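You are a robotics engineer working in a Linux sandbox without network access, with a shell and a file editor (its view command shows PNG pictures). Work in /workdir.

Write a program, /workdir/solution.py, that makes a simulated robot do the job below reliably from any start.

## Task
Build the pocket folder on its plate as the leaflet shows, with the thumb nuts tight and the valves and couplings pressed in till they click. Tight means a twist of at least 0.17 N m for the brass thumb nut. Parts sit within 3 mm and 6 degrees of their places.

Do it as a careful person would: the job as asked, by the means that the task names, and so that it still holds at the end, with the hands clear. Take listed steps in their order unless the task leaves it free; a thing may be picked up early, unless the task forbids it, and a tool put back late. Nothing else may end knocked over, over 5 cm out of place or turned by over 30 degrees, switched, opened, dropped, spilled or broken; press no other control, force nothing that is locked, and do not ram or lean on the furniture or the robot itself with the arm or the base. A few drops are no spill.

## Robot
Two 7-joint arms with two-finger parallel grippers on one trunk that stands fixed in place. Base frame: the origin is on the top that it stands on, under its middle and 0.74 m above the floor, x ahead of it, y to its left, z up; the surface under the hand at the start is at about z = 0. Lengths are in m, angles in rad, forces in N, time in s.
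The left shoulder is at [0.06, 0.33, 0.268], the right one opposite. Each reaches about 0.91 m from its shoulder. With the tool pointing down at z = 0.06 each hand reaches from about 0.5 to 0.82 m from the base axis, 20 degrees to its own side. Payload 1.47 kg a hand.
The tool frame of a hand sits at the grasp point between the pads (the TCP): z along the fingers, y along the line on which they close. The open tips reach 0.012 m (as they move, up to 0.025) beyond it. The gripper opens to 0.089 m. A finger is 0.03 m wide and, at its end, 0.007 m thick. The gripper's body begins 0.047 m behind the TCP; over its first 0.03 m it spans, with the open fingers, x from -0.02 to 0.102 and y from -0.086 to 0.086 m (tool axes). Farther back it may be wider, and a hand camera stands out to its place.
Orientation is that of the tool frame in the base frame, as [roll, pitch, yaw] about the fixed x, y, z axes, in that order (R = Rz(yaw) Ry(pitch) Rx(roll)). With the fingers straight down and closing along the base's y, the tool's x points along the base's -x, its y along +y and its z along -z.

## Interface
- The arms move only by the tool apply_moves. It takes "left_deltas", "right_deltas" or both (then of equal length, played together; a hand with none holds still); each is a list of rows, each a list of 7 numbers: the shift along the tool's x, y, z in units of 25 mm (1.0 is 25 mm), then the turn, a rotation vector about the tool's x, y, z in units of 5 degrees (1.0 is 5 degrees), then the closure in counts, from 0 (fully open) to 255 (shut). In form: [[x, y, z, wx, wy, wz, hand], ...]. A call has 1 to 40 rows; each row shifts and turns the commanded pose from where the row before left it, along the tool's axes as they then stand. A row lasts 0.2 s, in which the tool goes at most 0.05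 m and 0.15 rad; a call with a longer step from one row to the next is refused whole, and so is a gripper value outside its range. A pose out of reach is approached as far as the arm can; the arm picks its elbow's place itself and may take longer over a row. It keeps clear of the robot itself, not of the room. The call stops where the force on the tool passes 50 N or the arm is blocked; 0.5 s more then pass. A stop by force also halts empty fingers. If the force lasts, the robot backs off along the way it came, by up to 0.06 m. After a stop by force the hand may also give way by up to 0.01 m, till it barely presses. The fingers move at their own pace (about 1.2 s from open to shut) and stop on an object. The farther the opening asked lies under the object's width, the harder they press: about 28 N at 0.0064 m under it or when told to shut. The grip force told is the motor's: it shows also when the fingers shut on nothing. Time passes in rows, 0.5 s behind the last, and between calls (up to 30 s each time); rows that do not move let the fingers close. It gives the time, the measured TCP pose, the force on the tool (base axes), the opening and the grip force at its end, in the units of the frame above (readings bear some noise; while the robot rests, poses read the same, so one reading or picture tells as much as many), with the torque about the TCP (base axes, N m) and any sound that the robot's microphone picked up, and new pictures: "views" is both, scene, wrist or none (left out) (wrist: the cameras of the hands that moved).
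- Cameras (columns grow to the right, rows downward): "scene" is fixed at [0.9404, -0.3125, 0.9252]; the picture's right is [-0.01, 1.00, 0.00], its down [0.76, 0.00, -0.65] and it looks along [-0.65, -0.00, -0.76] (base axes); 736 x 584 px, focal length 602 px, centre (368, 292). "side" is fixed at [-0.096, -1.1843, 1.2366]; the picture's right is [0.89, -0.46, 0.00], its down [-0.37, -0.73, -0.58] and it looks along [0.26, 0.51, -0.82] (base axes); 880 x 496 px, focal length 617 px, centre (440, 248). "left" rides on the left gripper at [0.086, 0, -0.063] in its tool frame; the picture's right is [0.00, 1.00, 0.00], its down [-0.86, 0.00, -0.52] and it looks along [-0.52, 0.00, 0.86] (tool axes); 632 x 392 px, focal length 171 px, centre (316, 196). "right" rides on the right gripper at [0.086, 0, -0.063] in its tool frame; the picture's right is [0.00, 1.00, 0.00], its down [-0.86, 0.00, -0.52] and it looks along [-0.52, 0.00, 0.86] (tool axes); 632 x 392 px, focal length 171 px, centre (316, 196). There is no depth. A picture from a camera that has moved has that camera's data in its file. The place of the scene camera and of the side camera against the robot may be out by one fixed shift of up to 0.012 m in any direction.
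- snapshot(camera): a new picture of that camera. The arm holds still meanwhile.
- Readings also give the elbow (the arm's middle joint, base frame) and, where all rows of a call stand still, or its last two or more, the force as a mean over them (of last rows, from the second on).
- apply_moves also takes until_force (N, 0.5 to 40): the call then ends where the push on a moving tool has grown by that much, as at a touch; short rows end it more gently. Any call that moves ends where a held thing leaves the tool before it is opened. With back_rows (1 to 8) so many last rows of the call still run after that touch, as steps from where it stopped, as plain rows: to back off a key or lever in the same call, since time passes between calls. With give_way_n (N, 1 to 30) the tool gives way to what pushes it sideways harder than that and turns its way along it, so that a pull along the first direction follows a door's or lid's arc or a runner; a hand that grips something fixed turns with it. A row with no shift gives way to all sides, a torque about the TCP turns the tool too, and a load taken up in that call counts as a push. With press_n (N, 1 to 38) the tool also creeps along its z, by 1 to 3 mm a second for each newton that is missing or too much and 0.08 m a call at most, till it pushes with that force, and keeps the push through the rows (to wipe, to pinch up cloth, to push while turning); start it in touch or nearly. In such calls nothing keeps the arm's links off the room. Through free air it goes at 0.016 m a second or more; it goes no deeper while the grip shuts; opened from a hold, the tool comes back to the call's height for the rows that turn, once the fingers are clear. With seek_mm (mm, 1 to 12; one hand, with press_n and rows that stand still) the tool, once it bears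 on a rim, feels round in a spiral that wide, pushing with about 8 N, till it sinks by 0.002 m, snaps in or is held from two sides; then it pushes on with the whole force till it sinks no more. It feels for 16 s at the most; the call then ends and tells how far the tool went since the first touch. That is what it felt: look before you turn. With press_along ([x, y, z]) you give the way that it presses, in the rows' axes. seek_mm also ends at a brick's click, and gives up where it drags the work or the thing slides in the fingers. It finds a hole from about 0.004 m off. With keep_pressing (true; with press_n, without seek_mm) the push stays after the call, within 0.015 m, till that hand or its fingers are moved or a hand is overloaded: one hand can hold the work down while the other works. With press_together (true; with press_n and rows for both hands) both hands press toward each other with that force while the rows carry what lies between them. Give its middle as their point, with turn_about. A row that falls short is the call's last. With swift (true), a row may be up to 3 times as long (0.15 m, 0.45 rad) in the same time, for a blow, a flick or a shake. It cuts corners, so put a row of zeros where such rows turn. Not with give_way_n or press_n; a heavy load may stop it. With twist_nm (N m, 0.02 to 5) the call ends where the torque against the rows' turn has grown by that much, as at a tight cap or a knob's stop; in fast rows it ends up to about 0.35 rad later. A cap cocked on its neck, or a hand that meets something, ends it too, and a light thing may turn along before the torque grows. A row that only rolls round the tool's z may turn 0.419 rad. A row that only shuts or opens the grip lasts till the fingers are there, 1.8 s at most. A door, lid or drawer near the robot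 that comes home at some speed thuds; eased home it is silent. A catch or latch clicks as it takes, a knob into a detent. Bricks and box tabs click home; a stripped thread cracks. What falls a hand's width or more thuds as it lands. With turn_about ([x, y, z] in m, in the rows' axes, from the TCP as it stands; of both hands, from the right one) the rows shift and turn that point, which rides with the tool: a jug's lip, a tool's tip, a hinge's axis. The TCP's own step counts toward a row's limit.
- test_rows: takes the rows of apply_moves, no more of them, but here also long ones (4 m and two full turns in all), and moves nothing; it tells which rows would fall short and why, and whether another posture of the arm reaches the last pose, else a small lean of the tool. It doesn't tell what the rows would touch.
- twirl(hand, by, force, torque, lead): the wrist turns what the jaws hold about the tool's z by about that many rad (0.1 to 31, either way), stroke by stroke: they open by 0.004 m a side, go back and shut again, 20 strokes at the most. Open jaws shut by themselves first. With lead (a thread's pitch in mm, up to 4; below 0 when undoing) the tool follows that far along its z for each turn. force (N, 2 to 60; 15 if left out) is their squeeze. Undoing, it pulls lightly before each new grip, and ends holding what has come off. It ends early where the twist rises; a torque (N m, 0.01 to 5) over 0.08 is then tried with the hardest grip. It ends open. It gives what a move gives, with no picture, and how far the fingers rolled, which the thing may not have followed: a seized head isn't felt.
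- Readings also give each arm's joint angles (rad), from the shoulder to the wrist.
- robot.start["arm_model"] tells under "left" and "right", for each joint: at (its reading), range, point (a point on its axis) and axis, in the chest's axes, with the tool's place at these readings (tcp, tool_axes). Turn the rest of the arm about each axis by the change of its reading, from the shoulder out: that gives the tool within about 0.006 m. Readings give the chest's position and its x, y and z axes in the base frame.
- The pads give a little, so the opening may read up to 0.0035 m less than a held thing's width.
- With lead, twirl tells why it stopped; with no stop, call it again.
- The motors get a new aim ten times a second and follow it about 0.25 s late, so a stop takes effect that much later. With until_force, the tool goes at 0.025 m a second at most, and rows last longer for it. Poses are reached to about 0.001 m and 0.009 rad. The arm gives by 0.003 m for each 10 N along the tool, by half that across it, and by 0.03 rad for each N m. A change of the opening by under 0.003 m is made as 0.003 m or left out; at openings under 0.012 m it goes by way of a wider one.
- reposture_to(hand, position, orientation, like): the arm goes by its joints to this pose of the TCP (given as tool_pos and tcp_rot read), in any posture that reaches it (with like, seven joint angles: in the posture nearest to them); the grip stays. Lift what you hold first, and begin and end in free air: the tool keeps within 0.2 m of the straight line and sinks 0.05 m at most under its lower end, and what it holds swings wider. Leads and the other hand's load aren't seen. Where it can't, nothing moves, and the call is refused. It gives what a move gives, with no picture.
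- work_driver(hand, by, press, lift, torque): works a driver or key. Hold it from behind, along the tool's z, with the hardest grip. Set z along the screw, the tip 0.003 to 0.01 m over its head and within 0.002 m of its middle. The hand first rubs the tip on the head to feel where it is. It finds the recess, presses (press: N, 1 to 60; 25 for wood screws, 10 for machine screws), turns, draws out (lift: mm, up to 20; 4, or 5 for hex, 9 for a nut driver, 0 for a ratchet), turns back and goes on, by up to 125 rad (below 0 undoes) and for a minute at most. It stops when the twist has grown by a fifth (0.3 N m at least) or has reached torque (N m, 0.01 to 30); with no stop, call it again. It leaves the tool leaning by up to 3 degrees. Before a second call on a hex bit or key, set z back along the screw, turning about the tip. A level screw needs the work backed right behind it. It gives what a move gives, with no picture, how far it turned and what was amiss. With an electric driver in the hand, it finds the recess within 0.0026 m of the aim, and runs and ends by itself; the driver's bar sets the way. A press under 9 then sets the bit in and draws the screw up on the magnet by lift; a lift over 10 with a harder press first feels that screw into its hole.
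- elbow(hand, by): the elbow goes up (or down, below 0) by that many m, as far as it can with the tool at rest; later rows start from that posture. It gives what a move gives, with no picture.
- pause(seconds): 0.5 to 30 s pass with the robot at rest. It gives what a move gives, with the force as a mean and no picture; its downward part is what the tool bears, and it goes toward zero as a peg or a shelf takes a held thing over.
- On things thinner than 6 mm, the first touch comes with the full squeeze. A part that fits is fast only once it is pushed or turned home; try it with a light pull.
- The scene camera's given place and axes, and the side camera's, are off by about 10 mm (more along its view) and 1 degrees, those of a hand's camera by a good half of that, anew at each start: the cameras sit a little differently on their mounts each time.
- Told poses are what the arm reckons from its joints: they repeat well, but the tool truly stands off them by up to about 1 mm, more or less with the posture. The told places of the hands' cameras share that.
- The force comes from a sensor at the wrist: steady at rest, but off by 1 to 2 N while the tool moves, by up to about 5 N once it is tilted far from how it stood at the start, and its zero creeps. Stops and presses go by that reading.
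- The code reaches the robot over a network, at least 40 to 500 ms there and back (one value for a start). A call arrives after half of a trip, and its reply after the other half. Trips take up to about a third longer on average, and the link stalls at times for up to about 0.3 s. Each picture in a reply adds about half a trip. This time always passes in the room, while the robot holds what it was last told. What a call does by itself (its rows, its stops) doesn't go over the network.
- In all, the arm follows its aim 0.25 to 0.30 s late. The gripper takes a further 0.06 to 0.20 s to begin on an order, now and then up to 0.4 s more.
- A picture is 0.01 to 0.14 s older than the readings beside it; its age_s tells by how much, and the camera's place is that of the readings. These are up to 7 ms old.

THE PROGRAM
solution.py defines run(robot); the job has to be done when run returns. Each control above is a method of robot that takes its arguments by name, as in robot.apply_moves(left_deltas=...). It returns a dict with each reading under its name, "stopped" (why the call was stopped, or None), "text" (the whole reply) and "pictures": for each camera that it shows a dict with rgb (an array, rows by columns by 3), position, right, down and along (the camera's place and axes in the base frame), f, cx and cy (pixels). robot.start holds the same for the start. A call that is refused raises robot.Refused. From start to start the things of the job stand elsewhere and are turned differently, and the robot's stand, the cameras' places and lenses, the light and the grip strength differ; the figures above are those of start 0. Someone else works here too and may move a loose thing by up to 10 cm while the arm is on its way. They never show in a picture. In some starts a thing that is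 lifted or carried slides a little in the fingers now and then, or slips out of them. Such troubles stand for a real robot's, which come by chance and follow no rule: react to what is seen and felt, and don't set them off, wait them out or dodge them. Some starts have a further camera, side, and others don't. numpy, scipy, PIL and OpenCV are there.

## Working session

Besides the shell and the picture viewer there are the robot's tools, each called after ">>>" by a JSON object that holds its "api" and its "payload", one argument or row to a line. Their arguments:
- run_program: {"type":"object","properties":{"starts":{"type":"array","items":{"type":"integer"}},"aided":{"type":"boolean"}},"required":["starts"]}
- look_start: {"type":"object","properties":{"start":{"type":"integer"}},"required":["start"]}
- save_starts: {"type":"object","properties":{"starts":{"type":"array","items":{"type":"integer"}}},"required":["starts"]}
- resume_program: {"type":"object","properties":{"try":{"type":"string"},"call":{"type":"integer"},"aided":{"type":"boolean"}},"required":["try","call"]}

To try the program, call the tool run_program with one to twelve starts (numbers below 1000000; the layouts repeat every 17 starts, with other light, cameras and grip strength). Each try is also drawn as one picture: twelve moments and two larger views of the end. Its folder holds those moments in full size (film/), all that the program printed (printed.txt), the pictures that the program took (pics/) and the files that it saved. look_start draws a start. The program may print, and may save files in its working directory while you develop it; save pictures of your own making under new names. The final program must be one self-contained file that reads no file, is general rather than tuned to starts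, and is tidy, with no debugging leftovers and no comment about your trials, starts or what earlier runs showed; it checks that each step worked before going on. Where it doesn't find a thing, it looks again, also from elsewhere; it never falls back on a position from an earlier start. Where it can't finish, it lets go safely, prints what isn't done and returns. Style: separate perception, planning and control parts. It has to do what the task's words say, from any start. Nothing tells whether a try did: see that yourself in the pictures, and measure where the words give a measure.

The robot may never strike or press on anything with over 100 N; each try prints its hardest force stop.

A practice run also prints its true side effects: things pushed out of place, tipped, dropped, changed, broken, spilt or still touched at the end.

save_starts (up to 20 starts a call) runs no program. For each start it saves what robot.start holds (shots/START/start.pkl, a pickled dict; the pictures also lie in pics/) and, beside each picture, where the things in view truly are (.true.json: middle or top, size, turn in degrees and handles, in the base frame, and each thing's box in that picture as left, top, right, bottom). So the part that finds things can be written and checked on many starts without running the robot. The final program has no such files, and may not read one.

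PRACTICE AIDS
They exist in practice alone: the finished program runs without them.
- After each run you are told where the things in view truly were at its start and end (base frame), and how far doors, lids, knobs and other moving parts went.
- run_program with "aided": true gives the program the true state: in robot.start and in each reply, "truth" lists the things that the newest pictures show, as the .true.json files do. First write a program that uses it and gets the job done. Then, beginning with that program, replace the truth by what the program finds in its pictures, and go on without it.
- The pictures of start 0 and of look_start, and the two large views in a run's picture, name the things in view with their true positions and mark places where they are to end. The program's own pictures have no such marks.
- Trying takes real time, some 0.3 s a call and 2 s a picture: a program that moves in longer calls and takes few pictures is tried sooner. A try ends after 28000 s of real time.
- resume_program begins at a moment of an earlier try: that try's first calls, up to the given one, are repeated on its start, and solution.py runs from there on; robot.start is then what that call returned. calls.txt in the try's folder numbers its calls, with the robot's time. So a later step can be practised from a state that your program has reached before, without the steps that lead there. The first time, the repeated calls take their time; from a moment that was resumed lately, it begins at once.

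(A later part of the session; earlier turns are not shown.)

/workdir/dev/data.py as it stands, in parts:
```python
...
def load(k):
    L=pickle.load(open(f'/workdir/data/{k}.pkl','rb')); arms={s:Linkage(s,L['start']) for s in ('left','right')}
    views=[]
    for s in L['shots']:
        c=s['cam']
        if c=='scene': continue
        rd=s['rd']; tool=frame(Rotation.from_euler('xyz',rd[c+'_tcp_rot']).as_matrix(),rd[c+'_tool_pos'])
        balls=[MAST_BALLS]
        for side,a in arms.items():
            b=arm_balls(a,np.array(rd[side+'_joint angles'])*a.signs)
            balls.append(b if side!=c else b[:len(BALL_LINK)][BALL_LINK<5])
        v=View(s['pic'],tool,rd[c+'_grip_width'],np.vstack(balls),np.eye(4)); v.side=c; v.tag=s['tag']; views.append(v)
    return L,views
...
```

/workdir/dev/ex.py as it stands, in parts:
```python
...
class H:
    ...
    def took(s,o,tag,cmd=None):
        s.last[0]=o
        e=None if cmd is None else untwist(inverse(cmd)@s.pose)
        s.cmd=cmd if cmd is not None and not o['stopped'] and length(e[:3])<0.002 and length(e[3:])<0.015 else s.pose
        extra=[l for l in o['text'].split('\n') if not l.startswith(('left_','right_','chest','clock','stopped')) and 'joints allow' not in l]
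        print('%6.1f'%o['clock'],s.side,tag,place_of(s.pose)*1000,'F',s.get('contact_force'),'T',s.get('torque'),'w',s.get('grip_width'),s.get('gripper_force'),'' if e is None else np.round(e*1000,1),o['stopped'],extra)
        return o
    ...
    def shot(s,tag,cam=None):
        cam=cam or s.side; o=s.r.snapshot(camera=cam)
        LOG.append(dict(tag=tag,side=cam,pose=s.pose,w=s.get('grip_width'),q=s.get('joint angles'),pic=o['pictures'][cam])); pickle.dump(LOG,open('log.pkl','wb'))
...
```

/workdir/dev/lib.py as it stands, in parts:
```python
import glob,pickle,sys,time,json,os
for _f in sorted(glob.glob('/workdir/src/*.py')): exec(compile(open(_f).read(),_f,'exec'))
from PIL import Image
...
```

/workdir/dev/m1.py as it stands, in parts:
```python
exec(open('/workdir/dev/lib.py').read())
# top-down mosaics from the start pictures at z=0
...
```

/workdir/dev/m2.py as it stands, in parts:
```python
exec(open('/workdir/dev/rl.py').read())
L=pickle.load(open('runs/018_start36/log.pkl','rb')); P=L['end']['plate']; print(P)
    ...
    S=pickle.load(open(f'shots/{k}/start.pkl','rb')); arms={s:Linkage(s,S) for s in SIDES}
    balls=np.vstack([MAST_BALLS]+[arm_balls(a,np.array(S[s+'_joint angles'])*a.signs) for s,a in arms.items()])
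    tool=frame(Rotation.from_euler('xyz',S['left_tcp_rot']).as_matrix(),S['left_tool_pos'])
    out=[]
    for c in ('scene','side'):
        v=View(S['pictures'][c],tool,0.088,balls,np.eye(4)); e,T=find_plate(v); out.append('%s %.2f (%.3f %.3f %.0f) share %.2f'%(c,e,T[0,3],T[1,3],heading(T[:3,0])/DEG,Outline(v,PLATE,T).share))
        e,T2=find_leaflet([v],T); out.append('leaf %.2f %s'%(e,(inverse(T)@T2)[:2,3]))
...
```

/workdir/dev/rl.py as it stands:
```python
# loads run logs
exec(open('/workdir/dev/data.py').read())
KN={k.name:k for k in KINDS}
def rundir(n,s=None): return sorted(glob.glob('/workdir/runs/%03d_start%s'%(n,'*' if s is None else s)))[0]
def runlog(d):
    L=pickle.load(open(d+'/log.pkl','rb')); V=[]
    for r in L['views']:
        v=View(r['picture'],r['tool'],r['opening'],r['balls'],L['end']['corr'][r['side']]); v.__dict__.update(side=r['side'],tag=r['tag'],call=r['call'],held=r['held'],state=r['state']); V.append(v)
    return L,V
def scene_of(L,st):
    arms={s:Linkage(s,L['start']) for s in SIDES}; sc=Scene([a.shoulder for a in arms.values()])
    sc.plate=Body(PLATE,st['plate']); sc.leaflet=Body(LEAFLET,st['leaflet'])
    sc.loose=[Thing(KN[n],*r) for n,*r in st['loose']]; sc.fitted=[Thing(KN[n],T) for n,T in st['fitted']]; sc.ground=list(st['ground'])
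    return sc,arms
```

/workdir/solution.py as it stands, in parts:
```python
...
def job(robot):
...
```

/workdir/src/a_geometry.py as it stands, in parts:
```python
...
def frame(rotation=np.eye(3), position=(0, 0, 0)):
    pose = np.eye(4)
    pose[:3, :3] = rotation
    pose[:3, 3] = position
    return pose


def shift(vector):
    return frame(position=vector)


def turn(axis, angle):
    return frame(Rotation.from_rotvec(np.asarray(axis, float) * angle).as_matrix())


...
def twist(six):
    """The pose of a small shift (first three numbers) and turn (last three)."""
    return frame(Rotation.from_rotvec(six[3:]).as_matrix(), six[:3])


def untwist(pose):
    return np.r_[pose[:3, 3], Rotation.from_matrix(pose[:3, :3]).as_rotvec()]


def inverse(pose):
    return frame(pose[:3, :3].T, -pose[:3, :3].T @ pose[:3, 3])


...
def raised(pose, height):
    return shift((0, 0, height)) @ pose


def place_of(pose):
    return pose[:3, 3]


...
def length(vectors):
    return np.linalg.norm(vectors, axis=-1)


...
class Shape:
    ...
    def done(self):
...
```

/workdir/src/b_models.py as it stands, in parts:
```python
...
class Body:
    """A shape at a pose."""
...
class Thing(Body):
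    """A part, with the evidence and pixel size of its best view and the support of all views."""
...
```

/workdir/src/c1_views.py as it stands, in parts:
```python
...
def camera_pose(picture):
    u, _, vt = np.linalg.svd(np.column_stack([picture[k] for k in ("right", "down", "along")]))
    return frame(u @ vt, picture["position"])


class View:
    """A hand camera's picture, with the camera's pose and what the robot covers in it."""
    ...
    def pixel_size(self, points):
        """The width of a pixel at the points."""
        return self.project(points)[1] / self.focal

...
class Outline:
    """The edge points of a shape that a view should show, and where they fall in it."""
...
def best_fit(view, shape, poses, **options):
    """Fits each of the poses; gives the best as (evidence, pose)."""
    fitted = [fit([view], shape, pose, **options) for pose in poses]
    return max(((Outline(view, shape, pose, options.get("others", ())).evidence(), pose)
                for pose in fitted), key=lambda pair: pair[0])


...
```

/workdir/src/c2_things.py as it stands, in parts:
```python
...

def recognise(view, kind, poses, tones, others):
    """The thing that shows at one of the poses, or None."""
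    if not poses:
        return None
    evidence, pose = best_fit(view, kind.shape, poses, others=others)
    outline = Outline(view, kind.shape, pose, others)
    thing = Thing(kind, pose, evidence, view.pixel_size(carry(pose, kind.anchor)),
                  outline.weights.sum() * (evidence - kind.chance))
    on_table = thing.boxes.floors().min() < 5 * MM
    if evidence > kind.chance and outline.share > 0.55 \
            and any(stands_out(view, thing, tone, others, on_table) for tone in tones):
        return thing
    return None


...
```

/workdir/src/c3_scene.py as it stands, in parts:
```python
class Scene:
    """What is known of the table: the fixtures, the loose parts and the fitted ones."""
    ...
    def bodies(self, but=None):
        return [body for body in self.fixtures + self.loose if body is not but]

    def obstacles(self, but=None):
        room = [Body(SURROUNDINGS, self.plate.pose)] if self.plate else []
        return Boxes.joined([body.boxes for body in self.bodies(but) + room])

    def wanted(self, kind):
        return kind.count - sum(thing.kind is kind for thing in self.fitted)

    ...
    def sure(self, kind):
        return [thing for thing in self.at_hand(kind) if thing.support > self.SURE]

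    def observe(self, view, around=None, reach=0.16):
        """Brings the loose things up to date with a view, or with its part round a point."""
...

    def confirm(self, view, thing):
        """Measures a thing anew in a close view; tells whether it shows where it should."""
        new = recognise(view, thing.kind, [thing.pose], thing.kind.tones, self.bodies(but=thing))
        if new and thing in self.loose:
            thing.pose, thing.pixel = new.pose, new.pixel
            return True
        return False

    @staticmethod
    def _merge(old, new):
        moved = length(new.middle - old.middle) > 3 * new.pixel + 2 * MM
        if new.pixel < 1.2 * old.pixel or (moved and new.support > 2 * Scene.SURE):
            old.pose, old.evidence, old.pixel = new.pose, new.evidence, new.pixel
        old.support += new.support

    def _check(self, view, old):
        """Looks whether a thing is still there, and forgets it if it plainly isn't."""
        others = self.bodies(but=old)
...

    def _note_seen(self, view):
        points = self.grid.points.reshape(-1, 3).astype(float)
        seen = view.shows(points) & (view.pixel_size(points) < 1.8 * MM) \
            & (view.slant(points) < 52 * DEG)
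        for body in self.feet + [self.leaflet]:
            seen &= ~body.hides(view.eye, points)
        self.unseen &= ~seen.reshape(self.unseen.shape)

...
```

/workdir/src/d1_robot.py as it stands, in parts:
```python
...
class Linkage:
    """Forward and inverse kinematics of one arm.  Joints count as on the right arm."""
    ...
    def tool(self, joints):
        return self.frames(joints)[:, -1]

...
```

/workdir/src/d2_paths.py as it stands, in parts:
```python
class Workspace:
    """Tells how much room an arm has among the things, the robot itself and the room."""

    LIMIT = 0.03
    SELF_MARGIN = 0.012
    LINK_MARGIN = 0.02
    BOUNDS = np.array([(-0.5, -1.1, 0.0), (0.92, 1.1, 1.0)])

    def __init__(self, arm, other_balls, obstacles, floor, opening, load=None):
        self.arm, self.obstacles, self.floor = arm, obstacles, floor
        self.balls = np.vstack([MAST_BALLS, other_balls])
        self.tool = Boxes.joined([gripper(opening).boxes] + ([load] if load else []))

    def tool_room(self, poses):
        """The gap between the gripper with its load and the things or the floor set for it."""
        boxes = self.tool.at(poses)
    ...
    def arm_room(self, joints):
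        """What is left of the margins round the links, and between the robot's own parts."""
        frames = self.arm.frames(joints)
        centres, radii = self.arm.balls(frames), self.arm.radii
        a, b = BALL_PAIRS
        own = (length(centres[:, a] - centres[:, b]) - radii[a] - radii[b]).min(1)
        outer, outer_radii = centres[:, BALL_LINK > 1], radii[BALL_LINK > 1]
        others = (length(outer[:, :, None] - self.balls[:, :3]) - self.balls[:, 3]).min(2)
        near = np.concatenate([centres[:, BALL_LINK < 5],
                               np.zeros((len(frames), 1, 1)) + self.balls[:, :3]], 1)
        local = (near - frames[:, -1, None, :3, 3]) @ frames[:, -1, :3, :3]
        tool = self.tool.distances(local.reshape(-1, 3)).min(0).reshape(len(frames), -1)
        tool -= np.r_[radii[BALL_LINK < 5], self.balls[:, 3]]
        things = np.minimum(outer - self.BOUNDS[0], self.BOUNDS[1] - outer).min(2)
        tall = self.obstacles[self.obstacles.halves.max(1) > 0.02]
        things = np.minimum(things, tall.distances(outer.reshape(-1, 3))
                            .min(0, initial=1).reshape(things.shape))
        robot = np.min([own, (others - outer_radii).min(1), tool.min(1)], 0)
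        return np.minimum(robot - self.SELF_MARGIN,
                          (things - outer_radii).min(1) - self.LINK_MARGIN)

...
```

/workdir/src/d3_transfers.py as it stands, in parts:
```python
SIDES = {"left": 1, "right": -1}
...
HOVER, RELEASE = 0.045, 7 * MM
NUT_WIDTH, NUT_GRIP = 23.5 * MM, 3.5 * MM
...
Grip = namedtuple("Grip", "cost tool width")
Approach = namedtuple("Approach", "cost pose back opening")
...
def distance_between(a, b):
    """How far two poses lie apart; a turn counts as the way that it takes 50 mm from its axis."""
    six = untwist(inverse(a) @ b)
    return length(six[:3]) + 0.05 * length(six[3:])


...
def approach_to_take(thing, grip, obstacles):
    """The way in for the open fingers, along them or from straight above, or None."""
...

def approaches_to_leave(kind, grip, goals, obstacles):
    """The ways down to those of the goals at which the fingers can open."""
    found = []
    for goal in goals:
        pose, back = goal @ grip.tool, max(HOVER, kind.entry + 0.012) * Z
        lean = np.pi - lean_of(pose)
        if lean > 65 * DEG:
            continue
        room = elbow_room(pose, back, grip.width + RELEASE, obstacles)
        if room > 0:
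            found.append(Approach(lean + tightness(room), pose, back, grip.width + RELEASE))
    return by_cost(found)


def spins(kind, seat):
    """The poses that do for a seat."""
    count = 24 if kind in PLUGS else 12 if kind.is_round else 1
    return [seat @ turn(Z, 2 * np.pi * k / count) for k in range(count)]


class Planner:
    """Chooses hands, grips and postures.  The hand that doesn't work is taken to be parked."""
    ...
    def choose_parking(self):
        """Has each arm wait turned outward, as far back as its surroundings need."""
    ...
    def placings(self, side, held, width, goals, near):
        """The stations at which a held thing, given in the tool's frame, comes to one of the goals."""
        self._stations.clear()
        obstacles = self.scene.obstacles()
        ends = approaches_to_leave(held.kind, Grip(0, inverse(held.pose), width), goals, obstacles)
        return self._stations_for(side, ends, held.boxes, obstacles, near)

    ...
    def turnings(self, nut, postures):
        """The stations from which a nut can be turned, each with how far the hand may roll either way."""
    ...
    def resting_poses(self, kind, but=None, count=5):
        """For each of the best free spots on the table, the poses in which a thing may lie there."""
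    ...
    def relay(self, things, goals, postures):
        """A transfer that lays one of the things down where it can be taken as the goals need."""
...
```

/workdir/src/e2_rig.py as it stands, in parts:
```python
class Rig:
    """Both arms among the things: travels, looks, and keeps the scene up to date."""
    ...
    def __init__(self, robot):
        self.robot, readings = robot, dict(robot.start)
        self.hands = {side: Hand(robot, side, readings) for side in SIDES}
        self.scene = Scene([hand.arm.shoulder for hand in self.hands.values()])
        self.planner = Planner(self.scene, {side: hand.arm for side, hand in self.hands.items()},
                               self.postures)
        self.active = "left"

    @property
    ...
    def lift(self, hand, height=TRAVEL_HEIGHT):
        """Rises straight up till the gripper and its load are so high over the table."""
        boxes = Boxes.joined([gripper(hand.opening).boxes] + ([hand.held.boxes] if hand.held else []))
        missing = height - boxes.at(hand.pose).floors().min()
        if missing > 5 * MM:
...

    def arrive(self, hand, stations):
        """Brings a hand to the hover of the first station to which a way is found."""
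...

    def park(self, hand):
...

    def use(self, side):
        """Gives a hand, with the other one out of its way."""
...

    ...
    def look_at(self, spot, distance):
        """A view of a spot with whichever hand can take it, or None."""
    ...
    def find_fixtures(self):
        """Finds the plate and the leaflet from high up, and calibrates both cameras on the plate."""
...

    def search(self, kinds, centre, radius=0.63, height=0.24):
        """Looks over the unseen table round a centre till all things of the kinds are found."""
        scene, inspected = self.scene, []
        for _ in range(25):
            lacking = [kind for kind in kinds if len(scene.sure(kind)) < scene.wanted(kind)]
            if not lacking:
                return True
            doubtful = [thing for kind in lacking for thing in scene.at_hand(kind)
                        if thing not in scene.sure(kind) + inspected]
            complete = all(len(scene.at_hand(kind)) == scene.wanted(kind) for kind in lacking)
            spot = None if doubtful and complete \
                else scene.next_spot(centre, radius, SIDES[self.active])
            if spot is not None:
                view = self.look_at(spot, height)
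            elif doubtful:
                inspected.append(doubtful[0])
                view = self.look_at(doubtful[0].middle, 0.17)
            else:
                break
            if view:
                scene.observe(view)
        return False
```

```bash
cd /workdir; python - <<'E'
def sub(path, old, new, count=1):
    s=open(path).read(); assert old in s, (path, old); open(path,'w').write(s.replace(old,new,count))
p='/workdir/src/d2_paths.py'
sub(p,'''    BOUNDS = np.array([(-0.5, -1.1, 0.0), (0.92, 1.1, 1.0)])
''','''    BEHIND = -0.55
''')
sub(p,'''        things = np.minimum(outer - self.BOUNDS[0], self.BOUNDS[1] - outer).min(2)
''','''        things = np.minimum(outer[..., 0] - self.BEHIND, outer[..., 2])
''')
c='/workdir/src/c2_things.py'
sub(c,'''    evidence, pose = best_fit(view, kind.shape, poses, others=others)
''','''    evidence, pose = best_fit(view, kind.shape, poses, freedom=lying_play(kind, poses[0]),
                              others=others)
''')
sub(c,'''def recognise(view''','''def lying_play(kind, pose):
    """How a thing may be off on the table; a round one that stands has no turn to be found."""
    return ON_TABLE * (1, 1, 1, 1, 1, 1e-3 if kind.is_round and abs(pose[2, 2]) > 0.9 else 1)


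def recognise(view''')
open(c,'a').write('''

def measure_in_hand(view, held):
    """The pose of a held thing in the tool's frame; it may have slid between the pads."""
    def refined(six, freedom):
        pose = fit([view], held.shape, view.tool @ twist(np.array(six)) @ held.pose,
                   np.array(freedom) * (MM, MM, MM, DEG, DEG, DEG), view.tool)
        return Outline(view, held.shape, pose).evidence(), inverse(view.tool) @ pose

    evidence, pose = refined(np.zeros(6), (0.4, 0.2, 0.4, 0.2, 0.5, 0.3))
    slides = [refined((x * MM, 0, z * MM, 0, swing * DEG, 0), (3, 0.2, 3, 0.2, 8, 0.5))
              for x, z, swing in ((0, 0, 0), (0, 4, 0), (0, -4, 0), (4, 0, 0), (-4, 0, 0),
                                  (0, 0, 12), (0, 0, -12), (0, 8, 0))]
    best, slid = max(slides, key=lambda pair: pair[0])
    return (best, slid) if best > evidence + 0.06 else (evidence, pose)


def measure_seated(view, body, others):
    """The pose of a body that sits on its pins, where it has a little play."""
    play = np.array([0.7 * MM, 0.7 * MM, 0.1 * MM, 0.05 * DEG, 0.05 * DEG, 0.7 * DEG])
    return fit([view], body.shape, body.pose, play, others=others, reaches=(2.5, 1.5))


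def stands_at(view, thing, others, rivals):
    """Whether a view bears out a thing's pose, and not one of the rival poses much better."""
    evidences = [Outline(view, thing.shape, measure_seated(view, Body(thing.shape, pose), others),
                         others).evidence() for pose in [thing.pose] + rivals]
    return evidences[0] > max(0.7 * thing.kind.chance, max(evidences) - 0.06)
''')
s='/workdir/src/c3_scene.py'
t=open(s).read()
a=t.index('    def confirm('); b=t.index('    @staticmethod\n    def _merge')
t=t[:a]+'''    def confirm(self, view, thing):
        """Measures a thing anew in a close view; tells whether it shows where it should."""
        self.observe(view, thing.middle)
        if thing not in self.loose:
            return False
        evidence, pose = best_fit(view, thing.shape, [thing.pose], others=self.bodies(but=thing),
                                  freedom=lying_play(thing.kind, thing.pose))
        if evidence > thing.kind.chance:
            thing.pose, thing.pixel = pose, view.pixel_size(thing.middle)
        return evidence > thing.kind.chance

'''+t[b:]
t=t.replace('''    def _note_seen(self, view):''','''    def forget_seen(self):
        self.unseen[:] = True

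    def _note_seen(self, view):''')
open(s,'w').write(t)
E
cat > src/e1_hand.py <<'E'


# =============================================================================
# Control
# =============================================================================

class Setback(Exception):
    """A step didn't work; the message tells how."""


class Slip(Setback):
    """The held thing has left the fingers."""


class Hand:
    """One arm with its gripper and camera.  Both hands share the newest readings."""

    ROW_SHIFT, ROW_TURN = 0.025, 5 * DEG
    GIVE = 0.3 * MM
    SQUEEZE = 7 * MM
    TOUCH = 5

    def __init__(self, robot, side, readings):
        self.robot, self.side, self.readings = robot, side, readings
        self.arm = Linkage(side, robot.start)
        self.mount = inverse(self.pose) @ camera_pose(robot.start["pictures"][side])
        self.correction = np.eye(4)
        self.aim, self.asked = self.pose, self.opening
        self.held, self.held_width = None, 0.0

    def _read(self, name):
        return np.array(self.readings[f"{self.side}_{name}"])

    @property
    def pose(self):
        return frame(Rotation.from_euler("xyz", self._read("tcp_rot")).as_matrix(),
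                     self._read("tool_pos"))

    @property
    def joints(self):
        return self._read("joint angles") * self.arm.signs

    @property
    def opening(self):
        return float(self._read("grip_width"))

    @property
    def force(self):
        return self._read("contact_force")

    @property
    def load_pose(self):
        return self.pose @ self.held.pose

    def pose_for(self, load_pose):
        return load_pose @ inverse(self.held.pose)

    def _note(self, reply, goal=None, slack=1.5 * MM):
        """Keeps the readings, and the commanded pose as far as it is known."""
        self.readings.update(reply)
        off = np.full(6, np.inf) if goal is None else untwist(inverse(goal) @ self.pose)
        slack += 1.5 * self.GIVE * max(length(self.force) - 2, 0)
        reached = length(off[:3]) < slack and length(off[3:]) < 10 * slack
        self.aim = goal if reached and not reply["stopped"] else self.pose
        if self.held and (self.opening < self.held_width - 2.5 * MM
                          or "left the tool" in (reply["stopped"] or "")):
            name, self.held = self.held.kind.name, None
            raise Slip(f"the {name} slipped out of the fingers")
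        return reply

    def _rows(self, goal, step, roll=0.1):
        away = place_of(goal) - place_of(self.aim)
        turning = untwist(inverse(self.aim) @ goal)[3:]
        count = int(np.clip(np.ceil(max(length(away) / step, length(turning) / roll)), 1, 37))
        rows, pose = [], self.aim
        for _ in range(count):
            six = np.r_[away @ pose[:3, :3], turning] / count
            rows.append(np.r_[six[:3] / self.ROW_SHIFT, six[3:] / self.ROW_TURN])
            pose = pose @ twist(six)
        return rows

    def _play(self, rows, goal, **options):
        closure = np.clip(255 * (1 - self.asked / FULL_OPENING), 0, 255)
        rows = [np.r_[row, closure].tolist() for row in rows]
        return self._note(self.robot.apply_moves(**{f"{self.side}_deltas": rows}, **options), goal)

    def move(self, goal, step=0.025, **options):
        """Goes straight to a pose and comes to rest there."""
        return self._play(self._rows(goal, step) + [np.zeros(6)] * 2, goal, **options)

    def reach(self, goal, step=0.025, **options):
        """Like move, through free air: not to get there is a setback."""
        for _ in range(3):
            if self.move(goal, step, **options)["stopped"]:
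                raise Setback(f"the {self.side} hand met something on its way")
            if self.aim is goal:
                return
        raise Setback(f"the {self.side} hand fell short of its goal")

    def touch(self, goal):
        """Goes slowly toward a pose till something is met."""
        self.move(goal, 2.5 * MM, until_force=self.TOUCH)

    def set_opening(self, opening):
        if abs(opening - self.asked) > MM:
            self.asked = opening
            self._play([np.zeros(6)], self.aim)

    def squeeze(self, width):
        """Shuts the fingers on a thing of that width."""
        self.set_opening(width - self.SQUEEZE)
        if not -4 * MM < self.opening - width < 2 * MM:
            self._play([np.zeros(6)] * 4, self.aim)
        if not -4 * MM < self.opening - width < 2 * MM:
            raise Setback(f"the fingers shut to {self.opening / MM:.1f} mm, not {width / MM:.1f} mm")

    def grasp(self, kind, grip, planned):
        """Takes hold of a thing with a grip that was planned for the given pose of the tool."""
        self.squeeze(grip.width)
        along_pads = untwist(inverse(self.pose) @ planned) * (1, 0, 1, 0, 1, 0)
        self.held = Thing(kind, twist(along_pads) @ inverse(grip.tool))
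        self.held_width = self.opening

    def let_go(self, opening):
        self.held = None
        self.set_opening(opening)

    def go_by_joints(self, joints):
        goal = self.arm.tool(joints)[0]
        return self._note(self.robot.reposture_to(
            hand=self.side, position=place_of(goal).tolist(),
            orientation=Rotation.from_matrix(goal[:3, :3]).as_euler("xyz").tolist(),
            like=(joints * self.arm.signs).tolist()), goal, slack=8 * MM)

    def feel_for_hole(self, radius):
        """Searches in a spiral while pressing down, then takes the pressure off again."""
        unloaded = self.force[2] - self.TOUCH
        self._play([np.zeros(6)] * 3, None, press_n=9, seek_mm=radius / MM,
                   press_along=(-self.pose[2, :3]).tolist())
        self.aim = raised(self.pose, -self.GIVE * max(self.force[2] - unloaded, 0))
        self.move(self.pose)

    def push_till_click(self, depth, most=40):
        """Pushes down by steps, no deeper than asked, and eases off; tells whether it clicked."""
        start, unloaded, clicked = self.pose, self.force[2] - self.TOUCH, False
        aim = self.aim
        while not clicked and self.force[2] - unloaded < most \
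                and start[2, 3] - self.pose[2, 3] < depth:
            self.aim, aim = aim, raised(aim, -2 * MM)
            reply = self.move(aim)
            clicked = any(sound in str(reply.get("heard")) for sound in ("snap", "click"))
            if reply["stopped"]:
                return clicked
        self.aim = aim
        self.move(shift(place_of(self.pose) - place_of(aim)) @ aim)
        return clicked

    def roll(self, goal, **options):
        """Turns about the fingers' direction to a pose; tells whether the call ran to its end."""
        rise = self._rows(raised(self.aim, goal[2, 3] - self.aim[2, 3]), 0.025)
        angle = untwist(inverse(self.aim) @ goal)[5]
        count = int(np.ceil(abs(angle) / 0.3 + 1e-6))
        rows = [np.r_[0, 0, 0, 0, 0, angle / count / self.ROW_TURN]] * count
        return not self._play(rise + rows + [np.zeros(6)], goal, **options)["stopped"]

    def picture(self):
        reply = self.robot.snapshot(camera=self.side)
        return reply["pictures"][self.side]
E
cat > src/f_fitter.py <<'E'


class Fitter:
    """Takes parts up and brings them home; checks each step, and starts over where it fails."""

    TRIES = 9
    SEATED = 2.2 * MM
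    THREAD, PITCH, TIGHT = 6 * MM, 1 * MM, 0.25

    def __init__(self, rig):
        self.rig, self.scene, self.planner = rig, rig.scene, rig.planner

    def fit(self, kind, base, offset):
        """Brings a part of a kind to its seat on a base, and gives it as it sits there."""
        for _ in range(self.TRIES):
            try:
                goals = spins(kind, base.pose @ offset)
                transfer = self._plan(kind, goals)
                hand = self._take(transfer)
                if transfer.goals is goals:
                    return self._install(hand, base, goals)
                self._lay_down(hand, transfer.goals)
            except Setback as setback:
                print(f"{kind.name}: {setback}")
                self.recover(setback)
        raise Setback(f"the {kind.name} could not be fitted")

    def _plan(self, kind, goals):
        for height in (None, 0.24, 0.16):
            if height:
                self.scene.forget_seen()
                self.rig.search([kind], self.rig.last_spot, height=height,
                                enough=len(self.scene.sure(kind)) + 1)
            things, postures = self.scene.sure(kind), self.rig.postures
            transfer = self.planner.transfer(things, goals, postures) \
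                or self.planner.relay(things, goals, postures)
            if transfer:
                return transfer
        raise Hopeless(f"no {kind.name} was found that can be taken")

    def _take(self, transfer):
        """Picks a thing up after a last look at it, and gives the hand that holds it."""
        thing, grip, station = transfer.thing, transfer.grip, transfer.station
        hand = self.rig.use(station.side)
        hand.set_opening(station.approach.opening)
        self.rig.last_spot = thing.middle
        self.rig.arrive(hand, [station])
        if not self.scene.confirm(self.rig.view(hand), thing):
            raise Setback("it doesn't lie where it was seen")
        approach = approach_to_take(thing, grip, self.scene.obstacles(but=thing))
        if not approach or distance_between(approach.pose, station.approach.pose) > 0.015:
            raise Setback("it lies otherwise than it seemed")
        hover = shift(approach.back) @ approach.pose
        hand.set_opening(approach.opening)
        hand.reach(hover)
        try:
            hand.reach(approach.pose, until_force=hand.TOUCH + 2)
            hand.grasp(thing.kind, grip, approach.pose)
        except Setback:
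            self.planner.failures.append((hand.side, approach.pose))
            hand.set_opening(approach.opening)
            hand.move(hover)
            raise
        self.scene.loose.remove(thing)
        hand.reach(hover)
        self.rig.lift(hand)
        return hand

    def _bring(self, hand, goals):
        """Carries the held thing to a hover over one of the goals, and gives that goal."""
        stations = self.planner.placings(hand.side, hand.held, hand.held_width, goals, hand.joints)
        if not stations:
            raise Setback("it can't be brought to its place as it is held")
        return self.rig.arrive(hand, stations).approach.pose @ hand.held.pose

    def _line_up(self, hand, goal, base=None):
        """Measures the held thing and its base anew, and holds it just over its goal."""
        view, held = self.rig.view(hand), hand.held
        evidence, pose = measure_in_hand(view, held)
        if evidence > 0.7 * held.kind.chance:
            held.pose = pose
        if base in self.scene.fitted:
            others = self.scene.bodies(but=base) + [Body(held.shape, hand.load_pose)]
            pose = measure_seated(view, base, others)
            goal, base.pose = pose @ inverse(base.pose) @ goal, pose
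        grip = Grip(0, inverse(held.pose), hand.held_width)
        if not approaches_to_leave(held.kind, grip, [goal], self.scene.obstacles(), -MM):
            raise Setback("it has slid too far in the fingers")
        hand.reach(hand.pose_for(raised(goal, (held.kind.entry if base else 0) + 5 * MM)))
        return goal

    @staticmethod
    def _lower(hand, goal):
        """Lowers the held thing till it touches, and tells how high over its goal it stands."""
        hand.touch(raised(hand.aim, goal[2, 3] - (hand.aim @ hand.held.pose)[2, 3] - 2.5 * MM))
        return hand.load_pose[2, 3] - goal[2, 3]

    def _leave(self, hand):
        hand.let_go(hand.held_width + RELEASE)
        hand.move(raised(hand.aim, HOVER))

    def _lay_down(self, hand, goals):
        goal = self._line_up(hand, self._bring(hand, goals))
        self._lower(hand, goal)
        thing = Thing(hand.held.kind, goal, support=3 * Scene.SURE)
        self.scene.loose.append(thing)
        self._leave(hand)
        self.scene.confirm(self.rig.view(hand), thing)
        self.rig.lift(hand)

    def _install(self, hand, base, goals):
        kind = hand.held.kind
        goal = self._bring(hand, goals)
        self.rig.last_spot = place_of(goal)
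        for attempt in range(4):
            goal = self._line_up(hand, goal, base)
            if self._insert(hand, goal, (3 + attempt) * MM):
                break
            hand.move(hand.pose_for(raised(goal, hand.load_pose[2, 3] - goal[2, 3] + 3 * MM)))
            hand.reach(hand.pose_for(raised(goal, kind.entry + 0.02)))
        else:
            raise Setback("it doesn't go into its place")
        self._leave(hand)
        thing = Thing(kind, goal)
        self._verify(hand, Thing(kind, raised(goal, self.THREAD)) if kind is NUT else thing)
        self.scene.fitted.append(thing)
        return thing

    def _insert(self, hand, goal, radius):
        """Brings the held thing down onto its pins or into its hole; tells whether it is home."""
        kind = hand.held.kind
        home = self.SEATED + (self.THREAD if kind is NUT else 5 * MM if kind in PLUGS else 0)
        height = self._lower(hand, goal)
        for _ in range(2):
            if home < height < kind.entry + 3 * MM:
                hand.feel_for_hole(radius)
                height = self._lower(hand, goal)
        if height > home:
            return False
        return kind not in PLUGS or hand.push_till_click(height + 3 * MM)

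    def _verify(self, hand, thing):
        """Makes sure with a picture, or with a second one from above, that a thing sits in place."""
        rivals = [raised(thing.pose, height) for height in (5 * MM, thing.kind.entry)]
        rivals.append(thing.pose @ turn(Z, np.pi))
        view = self.rig.view(hand)
        self.rig.lift(hand)
        if not stands_at(view, thing, self.scene.bodies(), rivals):
            view = self.rig.look_at(thing.middle, 0.16)
            if view and not stands_at(view, thing, self.scene.bodies(), rivals):
                raise Setback("it doesn't show in its place")

    def tighten(self, nut):
        """Screws down a nut that sits on its stud."""
        top = self.THREAD
        for _ in range(4):
            try:
                options = self.planner.turnings(nut, self.rig.postures)
                if not options:
                    raise Hopeless("no hand can turn the nut")
                station, roll = options[0]
                hand = self.rig.use(station.side)
                hand.set_opening(station.approach.opening)
                self.planner.failures.append((hand.side, station.approach.pose))
                self.rig.arrive(hand, [station])
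                top = self._turn_till_tight(hand, station.approach, roll, top)
                hand.move(raised(hand.aim, HOVER))
                return self._verify(hand, nut)
            except Setback as setback:
                print(f"thumb nut: {setback}")
                self.recover(setback)
        raise Hopeless("a thumb nut could not be tightened")

    def _turn_till_tight(self, hand, approach, roll, top):
        """Turns stroke by stroke, following the thread down, till the twist has risen twice."""
        def pose(angle, height):
            return raised(approach.pose, height) @ turn(Z, angle)

        hand.reach(pose(0, top), until_force=hand.TOUCH + 2)
        stops, fall = 0, self.PITCH * roll / np.pi
        for _ in range(int(2 * self.THREAD / fall)):
            hand.roll(pose(-roll, top))
            hand.reach(pose(-roll, top))
            hand.squeeze(NUT_WIDTH)
            top = max(top - fall, 0)
            stops = 0 if hand.roll(pose(roll, top), twist_nm=self.TIGHT) else stops + 1
            hand.set_opening(approach.opening)
            if stops == 2:
                return top
        raise Setback("it doesn't come up tight")

    def recover(self, setback=None):
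        """Lays down what is held, lifts the hands clear, and looks round where it went wrong."""
        for hand in self.rig.hands.values():
            try:
                self.rig.lift(hand)
                if hand.held:
                    self._put_away(hand)
            except Setback as further:
                setback = further
        if setback:
            view = self.rig.look_at(self.rig.last_spot * (1, 1, 0), 0.2)
            if view:
                self.scene.observe(view)

    def _put_away(self, hand):
        for poses in self.planner.resting_poses(hand.held.kind):
            try:
                return self._lay_down(hand, poses)
            except Slip:
                raise
            except Setback:
                self.rig.lift(hand)
        raise Hopeless(f"the {hand.held.kind.name} can't be laid down")
E
cat > src/g_job.py <<'E'


# =============================================================================
# The job
# =============================================================================

def steps(fitter):
    """The leaflet's steps in their order, as (name, action)."""
    plate, fitted = fitter.scene.plate, {}

    def fit(kind, offset, base=None):
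        def action():
            fitted.setdefault(kind, []).append(
                fitter.fit(kind, fitted[base[0]][base[1]] if base else plate, offset))
        return kind.name, action

    yield fit(TEMPLATE, TEMPLATE_SEAT)
    for kind, i in ((LONG_BAR, 0), (LONG_BAR, 3), (SHORT_BAR, 1), (SHORT_BAR, 2)):
        yield fit(kind, BAR_SEATS[i])
    for seat in CYLINDER_SEATS:
        yield fit(CYLINDER, seat)
    for i, seat in enumerate(CYLINDER_SEATS):
        yield fit(NUT, seat @ NUT_SEAT)
        yield "tighten", lambda: fitter.tighten(fitted[NUT][-1])
    for i in range(4):
        yield fit(VALVE, VALVE_SEAT, (CYLINDER, i))
    yield fit(MANIFOLD, MANIFOLD_SEAT)
    yield fit(RED_COUPLING, RED_SEAT, (MANIFOLD, 0))
    yield fit(GREEN_COUPLING, GREEN_SEAT, (MANIFOLD, 0))


def run(robot):
    rig = Rig(robot)
    fitter = Fitter(rig)
    try:
        rig.find_fixtures()
        rig.search(KINDS, rig.scene.plate.middle)
        for name, action in steps(fitter):
            action()
    except (Setback, Hopeless) as trouble:
        print(f"gave up: {trouble}")
    fitter.recover()
    for hand in rig.hands.values():
        rig.park(hand)
E
python - <<'E'
def sub(path, old, new, count=1):
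    s=open(path).read(); assert old in s, (path, old); open(path,'w').write(s.replace(old,new,count))
sub('/workdir/src/e1_hand.py','''class Hand:''','''class Hopeless(Exception):
    """A step can't be done."""


class Hand:''')
d='/workdir/src/d3_transfers.py'
sub(d,'def approaches_to_leave(kind, grip, goals, obstacles):','def approaches_to_leave(kind, grip, goals, obstacles, least=0.0):')
sub(d,'''        if room > 0:
            found.append(Approach(lean''','''        if room > least:
            found.append(Approach(lean''')
e='/workdir/src/e2_rig.py'
sub(e,'''        self.active = "left"
''','''        self.active, self.last_spot = "left", np.array([0.3, 0, 0])
''')
sub(e,'''    def search(self, kinds, centre, radius=0.63, height=0.24):
        """Looks over the unseen table round a centre till all things of the kinds are found."""''',
'''    def search(self, kinds, centre, radius=0.63, height=0.24, enough=np.inf):
        """Looks over the unseen table round a centre till enough things of each kind are found."""''')
sub(e,'''if len(scene.sure(kind)) < scene.wanted(kind)]''','''if len(scene.sure(kind)) < min(scene.wanted(kind), enough)]''')
E
cat > dev/hooks.py <<'E'
# development only: logs calls and views
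exec(open('/workdir/dev/lib.py').read())
import traceback,inspect,shutil
LOG=dict(views=[],marks=[]); CALLS=[int(os.environ.get('CALL0',0))]; T0=time.time(); OUT=open('log.txt','w',buffering=1)
shutil.copytree('/workdir/src','src_used',dirs_exist_ok=True)
_print=print
def note(*a): _print(*a,file=OUT)
def print(*a,**k): _print('[%d]'%CALLS[0],*a,**k); note('PRINT',*a)
def who():
    f=sys._getframe(2); names=[]
    while f and len(names)<3:
        n=f.f_code.co_name
        if f.f_code.co_filename.startswith('/workdir/src') and not n.startswith(('_play','_note','<','move','_follow','go_by','picture','view','action')): names.append(n)
        f=f.f_back
    return '<'.join(names)
class Proxy:
    def __init__(s,r): s._r=r; s.start=r.start; s.Refused=r.Refused
    def __getattr__(s,n):
        f=getattr(s._r,n)
        def g(**k):
            CALLS[0]+=1
            try: o=f(**k)
            except s.Refused as e: note(CALLS[0],'REFUSED',n,who(),e); raise
            side=k.get('hand') or k.get('camera') or ('left' if 'left_deltas' in k else 'right')
            if 'truth' in o and o['truth']: LOG['truth']=o['truth']
            if n=='test_rows': return o
            if n=='snapshot': note(CALLS[0],'snap',side,who(),'view',len(LOG['views'])); return o
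            extra=[l for l in o['text'].split('\n') if not l.startswith(('left_','right_','chest','clock','stops so far','hardest press')) and 'joints allow' not in l]
            note('%d %.0fs %s %s %s'%(CALLS[0],o['clock'],side[0],n[:5],who()),np.round(np.array(o[side+'_tool_pos'])*1000,1),'F',o[side+'_contact_force'],'T',o[side+'_torque'],'w',o[side+'_grip_width'],*[e[:200] for e in extra],*(['q',o[side+'_joint angles']] if n[:5]=='repos' or 'roll' in who() else []))
            LOG['clock']=o['clock']
            return o
        return g
_view=Rig.view; _init=View.__init__
def init(s,picture,tool,opening,balls,correction):
    _init(s,picture,tool,opening,balls,correction); p=dict(picture); p['rgb']=cv2.imencode('.png',picture['rgb'])[1]; s.raw=dict(call=CALLS[0],picture=p,tool=tool,opening=opening,balls=balls)
View.__init__=init
def view(s,hand):
    v=_view(s,hand); v.raw.update(side=hand.side,tag=who(),held=hand.held and (hand.held.kind.name,hand.held.pose.copy()),state=state(s),truth=LOG.get('truth'),joints=s.postures); LOG['views'].append(v.raw); return v
Rig.view=view
def state(rig):
    sc=rig.scene; return dict(plate=sc.plate and sc.plate.pose,leaflet=sc.leaflet and sc.leaflet.pose,loose=[(t.kind.name,t.pose,t.evidence,t.pixel,t.support) for t in sc.loose],fitted=[(t.kind.name,t.pose) for t in sc.fitted],corr={k:h.correction for k,h in rig.hands.items()},ground=np.array(sc.ground))
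RIGS=[]; _rinit=Rig.__init__
def rinit(s,robot): _rinit(s,robot); RIGS.append(s)
Rig.__init__=rinit
def spy(owner,name,show):
    f=owner[name] if isinstance(owner,dict) else inspect.getattr_static(owner,name); static=isinstance(f,staticmethod); f=f.__func__ if static else f
    def g(*a,**k):
        t=time.process_time(); r=f(*a,**k)
        try: note('   #',name,show(r,*a),*(['cpu %.1f'%(time.process_time()-t)] if time.process_time()-t>1 else []))
        except Exception as e: note('   # spy',name,repr(e))
        return r
    if isinstance(owner,dict): owner[name]=g
    else: setattr(owner,name,staticmethod(g) if static else g)
def six(a,b): return np.round(untwist(inverse(a)@b)/[MM,MM,MM,DEG,DEG,DEG],1)
def tdesc(p): return 'None' if not p else '%s %s c%.1f tilt%.0f op%.0f at %s'%(p.thing.kind.name,p.station.side,p.cost,np.degrees(np.arcsin(p.station.approach.pose[2,0])),(p.station.approach.opening-p.grip.width)/MM,np.round(p.thing.middle,3))
exec(open('/workdir/dev/spies.py').read())
def dump(robot):
    sys.stdout.flush()
    LOG['start']={k:v for k,v in robot.start.items() if k!='pictures'}; LOG['end']=state(RIGS[-1]); LOG['mount']={k:h.mount for k,h in RIGS[-1].hands.items()}
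    pickle.dump(LOG,open('log.pkl','wb')); print('fitted %d, clock %.0f cpu %.0f real %.0f views %d'%(len(LOG['end']['fitted']),LOG.get('clock',0),time.process_time(),time.time()-T0,len(LOG['views'])))
def logged(job):
    def run(robot):
        try: job(Proxy(robot))
        except Exception: print(traceback.format_exc()[-900:])
        finally: dump(robot)
    return run
E
cat > dev/spies.py <<'E'
G=globals()
spy(Fitter,'_plan',lambda r,s,kind,goals: ('RELAY ' if r.goals is not goals else '')+tdesc(r))
spy(Fitter,'_lower',lambda r,hand,goal:'height %.1f off %s'%(r/MM,six(goal,hand.load_pose)))
spy(Planner,'turnings',lambda r,*a:[(s.side,round(s.cost,1),round(x,1)) for s,x in r[:3]])
spy(Scene,'confirm',lambda r,s,view,thing:'%s ev %.2f sup %.0f %s'%(r,Outline(view,thing.shape,thing.pose).evidence(),thing.support,np.round(thing.middle,4)))
spy(G,'measure_in_hand',lambda r,view,held:'ev %.2f (was %.2f) moved %s'%(r[0],Outline(view,held.shape,view.tool@held.pose).evidence(),np.round(untwist(r[1]@inverse(held.pose))/[MM,MM,MM,DEG,DEG,DEG],1)))
spy(G,'measure_seated',lambda r,view,body,others:'ev %.2f %s'%(Outline(view,body.shape,r,others).evidence(),six(body.pose,r)))
spy(G,'stands_at',lambda r,view,thing,*a:'%s %s'%(thing.kind.name,r))
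spy(Rig,'search',lambda r,s,*a:'%s lacks %s'%(r,[(k.name,s.scene.wanted(k)-len(s.scene.sure(k))) for k in KINDS if len(s.scene.sure(k))<s.scene.wanted(k)]))
E
python - <<'E'
s=open('/workdir/dev/rl.py').read()
s=s.replace("        v=View(r['picture']","        if r['picture']['rgb'].ndim<3: r['picture']['rgb']=cv2.imdecode(r['picture']['rgb'],1)\n        v=View(r['picture']").replace("state=r['state'])","state=r['state'],truth=r.get('truth'),joints=r.get('joints'))")
open('/workdir/dev/rl.py','w').write(s)
E
cat > dev/p3.py <<'E'
# offline planning over surveyed worlds
exec(open('/workdir/dev/rl.py').read())
def tdesc(p): return 'None' if not p else '%s c%.1f tilt%.0f op%.0f at %s'%(p.station.side,p.cost,np.degrees(np.arcsin(p.station.approach.pose[2,0])),(p.station.approach.opening-p.grip.width)/MM,np.round(p.thing.middle,3))
ORDER_=[(TEMPLATE,None,TEMPLATE_SEAT)]+[(k,None,s) for k,s in zip((LONG_BAR,SHORT_BAR,SHORT_BAR,LONG_BAR),BAR_SEATS)]+[(CYLINDER,None,s) for s in CYLINDER_SEATS]+[(NUT,5+i,NUT_SEAT) for i in range(4)]+[(VALVE,5+i,VALVE_SEAT) for i in range(4)]+[(MANIFOLD,None,MANIFOLD_SEAT),(RED_COUPLING,17,RED_SEAT),(GREEN_COUPLING,17,GREEN_SEAT)]
def world(d):
    L=pickle.load(open(d+'/log.pkl','rb')); sts=[v['state'] for v in L['views'] if '_take' in v['tag']]; sc,arms=scene_of(L,sts[0] if sts else L['end'])
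    pl=Planner(sc,arms,{s:np.array([0,0,0,1.5,0,1.5,0.]) for s in SIDES}); pl.choose_parking(); return sc,pl
if __name__=='__main__':
  for d in sys.argv[1:]:
    sc,pl=world(d); post=dict(pl.parked); T0=time.time(); k=d[-2:]; rel=0
    for kind,base,seat in ORDER_:
        S=(sc.plate if base is None else sc.fitted[base]).pose@seat; goals=spins(kind,S); t=time.time(); txt=''; p=None
        things=sc.sure(kind)
        if not things: txt='missing'
        else:
            p=pl.transfer(things,goals,post)
            if not p:
                p=pl.relay(things,goals,post)
                if p:
                    rel+=1; txt='RELAY '+tdesc(p)+' -> '; st=pl.placings(p.station.side,Thing(kind,inverse(p.grip.tool)),p.grip.width,p.goals,p.station.joints)[0]
                    p.thing.pose=st.approach.pose@inverse(p.grip.tool); p=pl.transfer(things,goals,post)
            if p: txt+=tdesc(p); sc.loose.remove(p.thing); post=dict(pl.parked); post[p.station.side]=p.station.joints
            else: txt+='NO PLAN '+str([np.round(t_.middle,3) for t_ in things]); sc.loose.remove(things[0])
        sc.fitted.append(Thing(kind,S))
        if kind is NUT:
            o=pl.turnings(sc.fitted[-1],post)
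            if not o or o[0][1]<0.7: txt+=' NO GOOD TURN '+str([(s.side,round(s.cost,1),r) for s,r in o[:2]])
        if os.environ.get('V') or 'NO' in txt or (p and p.cost>8) or time.time()-t>20: print(k,kind.name,txt,'%.1fs'%(time.time()-t),flush=True)
    print(k,'relays',rel,'total %.0f'%(time.time()-T0),flush=True)
E
export OMP_NUM_THREADS=1; (timeout 550 python dev/p3.py runs/018_start3[4-8] > /tmp/a.txt 2>&1 &  timeout 550 python dev/p3.py runs/018_start39 runs/018_start4* > /tmp/b.txt 2>&1; wait); cat /tmp/a.txt /tmp/b.txt
```

```text
34 valve NO PLAN [array([ 0.789, -0.395,  0.007])] 0.5s
34 relays 2 total 13
35 valve NO PLAN [array([ 0.77 , -0.253,  0.007])] 0.5s
35 relays 2 total 14
36 relays 3 total 20
37 valve NO PLAN [array([ 0.438, -0.017,  0.007])] 0.6s
37 relays 3 total 19
38 relays 5 total 25
39 short bar right c8.1 tilt45 op12 at [0.102 0.078 0.013] 0.2s
39 valve NO PLAN [array([ 0.411, -0.504,  0.007])] 0.5s
39 relays 4 total 23
40 relays 6 total 24
41 relays 5 total 24
42 thumb nut NO PLAN [array([0.155, 0.291, 0.007])] 1.6s
42 relays 4 total 22
```

```bash
cd /workdir; cat > solution.py <<'E'
exec(open('/workdir/dev/hooks.py').read())
run=logged(run)
E
```

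```text
(no output)
```

>>> {"api": "run_program", "payload": {
  "starts": [37,36]
}}

```text
start 37: the program ran to its end; ended at 642 s after 354 calls; force stops 0; side effects: none; picture: runs/019_start37/film.png
truly, at the start (base frame, m): pocket template middle [0.564, 0.542, 0.013], turned 70.0 degrees; long folding bar middle [0.029, 0.591, 0.014], turned -89.0 degrees; air cylinder middle [0.207, -0.118, 0.015], turned -65.0 degrees; short folding bar middle [0.225, 0.597, 0.014], turned -107.0 degrees; air cylinder middle [0.253, -0.289, 0.015], turned -13.0 degrees; short folding bar middle [0.003, 0.432, 0.014], turned -132.0 degrees; air cylinder middle [0.403, -0.308, 0.015], turned 141.0 degrees; long folding bar middle [0.384, 0.512, 0.014], turned -20.0 degrees; air cylinder middle [0.568, -0.088, 0.015], turned 95.0 degrees; air manifold middle [0.328, 0.692, 0.011], turned -161.0 degrees; brass thumb nut middle [0.196, -0.236, 0.007], turned 167.0 degrees; throttle valve middle [0.354, -0.213, 0.007], turned -57.0 degrees; brass thumb nut middle [0.183, -0.041, 0.007], turned -113.0 degrees; throttle valve middle [0.439, -0.015, 0.007], turned -6.0 degrees; brass thumb nut middle [0.086, 0.028, 0.007], turned 16.0 degrees; throttle valve middle [0.297, -0.204, 0.007], turned 145.0 degrees
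truly, at the end (base frame, m): pocket template middle [0.344, 0.2, 0.027], turned -90.0 degrees; long folding bar middle [0.358, 0.119, 0.028], turned 177.0 degrees; air cylinder middle [0.207, -0.118, 0.015], turned -65.0 degrees; short folding bar middle [0.401, 0.516, 0.014], turned 180.0 degrees; air cylinder middle [0.253, -0.289, 0.015], turned -13.0 degrees; short folding bar middle [0.003, 0.432, 0.014], turned -132.0 degrees; air cylinder middle [0.403, -0.308, 0.015], turned 141.0 degrees; long folding bar middle [0.358, 0.281, 0.028], turned 3.0 degrees; air cylinder middle [0.568, -0.088, 0.015], turned 95.0 degrees; air manifold middle [0.328, 0.692, 0.011], turned -161.0 degrees; brass thumb nut middle [0.196, -0.236, 0.007], turned 167.0 degrees; throttle valve middle [0.354, -0.213, 0.007], turned -57.0 degrees; brass thumb nut middle [0.183, -0.041, 0.007], turned -113.0 degrees; throttle valve middle [0.439, -0.015, 0.007], turned -6.0 degrees; brass thumb nut middle [0.086, 0.028, 0.007], turned 16.0 degrees; throttle valve middle [0.297, -0.204, 0.007], turned 145.0 degrees
[148] short bar: the left arm found no way
[172] short bar: the left arm found no way
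[196] short bar: the left arm found no way
[220] short bar: the left arm found no way
[244] short bar: the left arm found no way
[268] short bar: the left arm found no way
[292] short bar: the left arm found no way
[316] short bar: the left arm found no way
[340] short bar: the left arm found no way
[352] gave up: the short bar could not be fitted
[354] fitted 3, clock 642 cpu 66 real 587 views 64

start 36: the program ran to its end; ended at 21 s after 7 calls; force stops 0; side effects: none; picture: runs/019_start36/film.png
truly, at the start (base frame, m): pocket template middle [0.642, 0.349, 0.013], turned -8.0 degrees; long folding bar middle [0.487, 0.434, 0.014], turned -86.0 degrees; air cylinder middle [0.179, 0.319, 0.015], turned 140.0 degrees; short folding bar middle [0.585, 0.479, 0.014], turned -152.0 degrees; air cylinder middle [0.154, 0.078, 0.015], turned 43.0 degrees; short folding bar middle [0.239, 0.469, 0.014], turned 40.0 degrees; air cylinder middle [-0.169, 0.029, 0.015], turned -132.0 degrees; long folding bar middle [0.316, 0.587, 0.014], turned -119.0 degrees; air cylinder middle [0.002, 0.167, 0.015], turned -125.0 degrees; air manifold middle [0.524, 0.614, 0.011], turned -38.0 degrees; brass thumb nut middle [0.051, -0.067, 0.007], turned -167.0 degrees; throttle valve middle [0.147, -0.002, 0.007], turned -68.0 degrees; brass thumb nut middle [0.117, -0.034, 0.007], turned -145.0 degrees; throttle valve middle [-0.037, -0.105, 0.007], turned -128.0 degrees; brass thumb nut middle [0.098, 0.251, 0.007], turned -43.0 degrees; throttle valve middle [0.207, 0.006, 0.007], turned -25.0 degrees
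truly, at the end (base frame, m): pocket template middle [0.642, 0.349, 0.013], turned -8.0 degrees; long folding bar middle [0.487, 0.434, 0.014], turned -86.0 degrees; air cylinder middle [0.179, 0.319, 0.015], turned 140.0 degrees; short folding bar middle [0.585, 0.479, 0.014], turned -152.0 degrees; air cylinder middle [0.154, 0.078, 0.015], turned 43.0 degrees; short folding bar middle [0.239, 0.469, 0.014], turned 40.0 degrees; air cylinder middle [-0.169, 0.029, 0.015], turned -132.0 degrees; long folding bar middle [0.316, 0.587, 0.014], turned -119.0 degrees; air cylinder middle [0.002, 0.167, 0.015], turned -125.0 degrees; air manifold middle [0.524, 0.614, 0.011], turned -38.0 degrees; brass thumb nut middle [0.051, -0.067, 0.007], turned -167.0 degrees; throttle valve middle [0.147, -0.002, 0.007], turned -68.0 degrees; brass thumb nut middle [0.117, -0.034, 0.007], turned -145.0 degrees; throttle valve middle [-0.037, -0.105, 0.007], turned -128.0 degrees; brass thumb nut middle [0.098, 0.251, 0.007], turned -43.0 degrees; throttle valve middle [0.207, 0.006, 0.007], turned -25.0 degrees
[6] no view: the right arm found no way
[6] no view: the right arm found no way
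[6] no view: the right arm found no way
[6] no view: the right arm found no way
[6] no view: the right arm found no way
[6] no view: the right arm found no way
[6] no view: the right arm found no way
[6] no view: the right arm found no way
[6] gave up: the left camera could not be calibrated on the plate
[7] Traceback (most recent call last):
  File "<string>", line 63, in run
  File "/workdir/src/g_job.py", line 44, in run
    rig.park(hand)
    ~~~~~~~~^^^^^^
  File "/workdir/src/e2_rig.py", line 62, in park
    self.travel(hand, [parked])
    ~~~~~~~~~~~^^^^^^^^^^^^^^^^
  File "/workdir/src/e2_rig.py", line 35, in travel
    raise Setback(f"the {hand.side} arm found no way")
<run_path>.Setback: the right arm found no way

[7] fitted 0, clock 21 cpu 7 real 23 views 1
```

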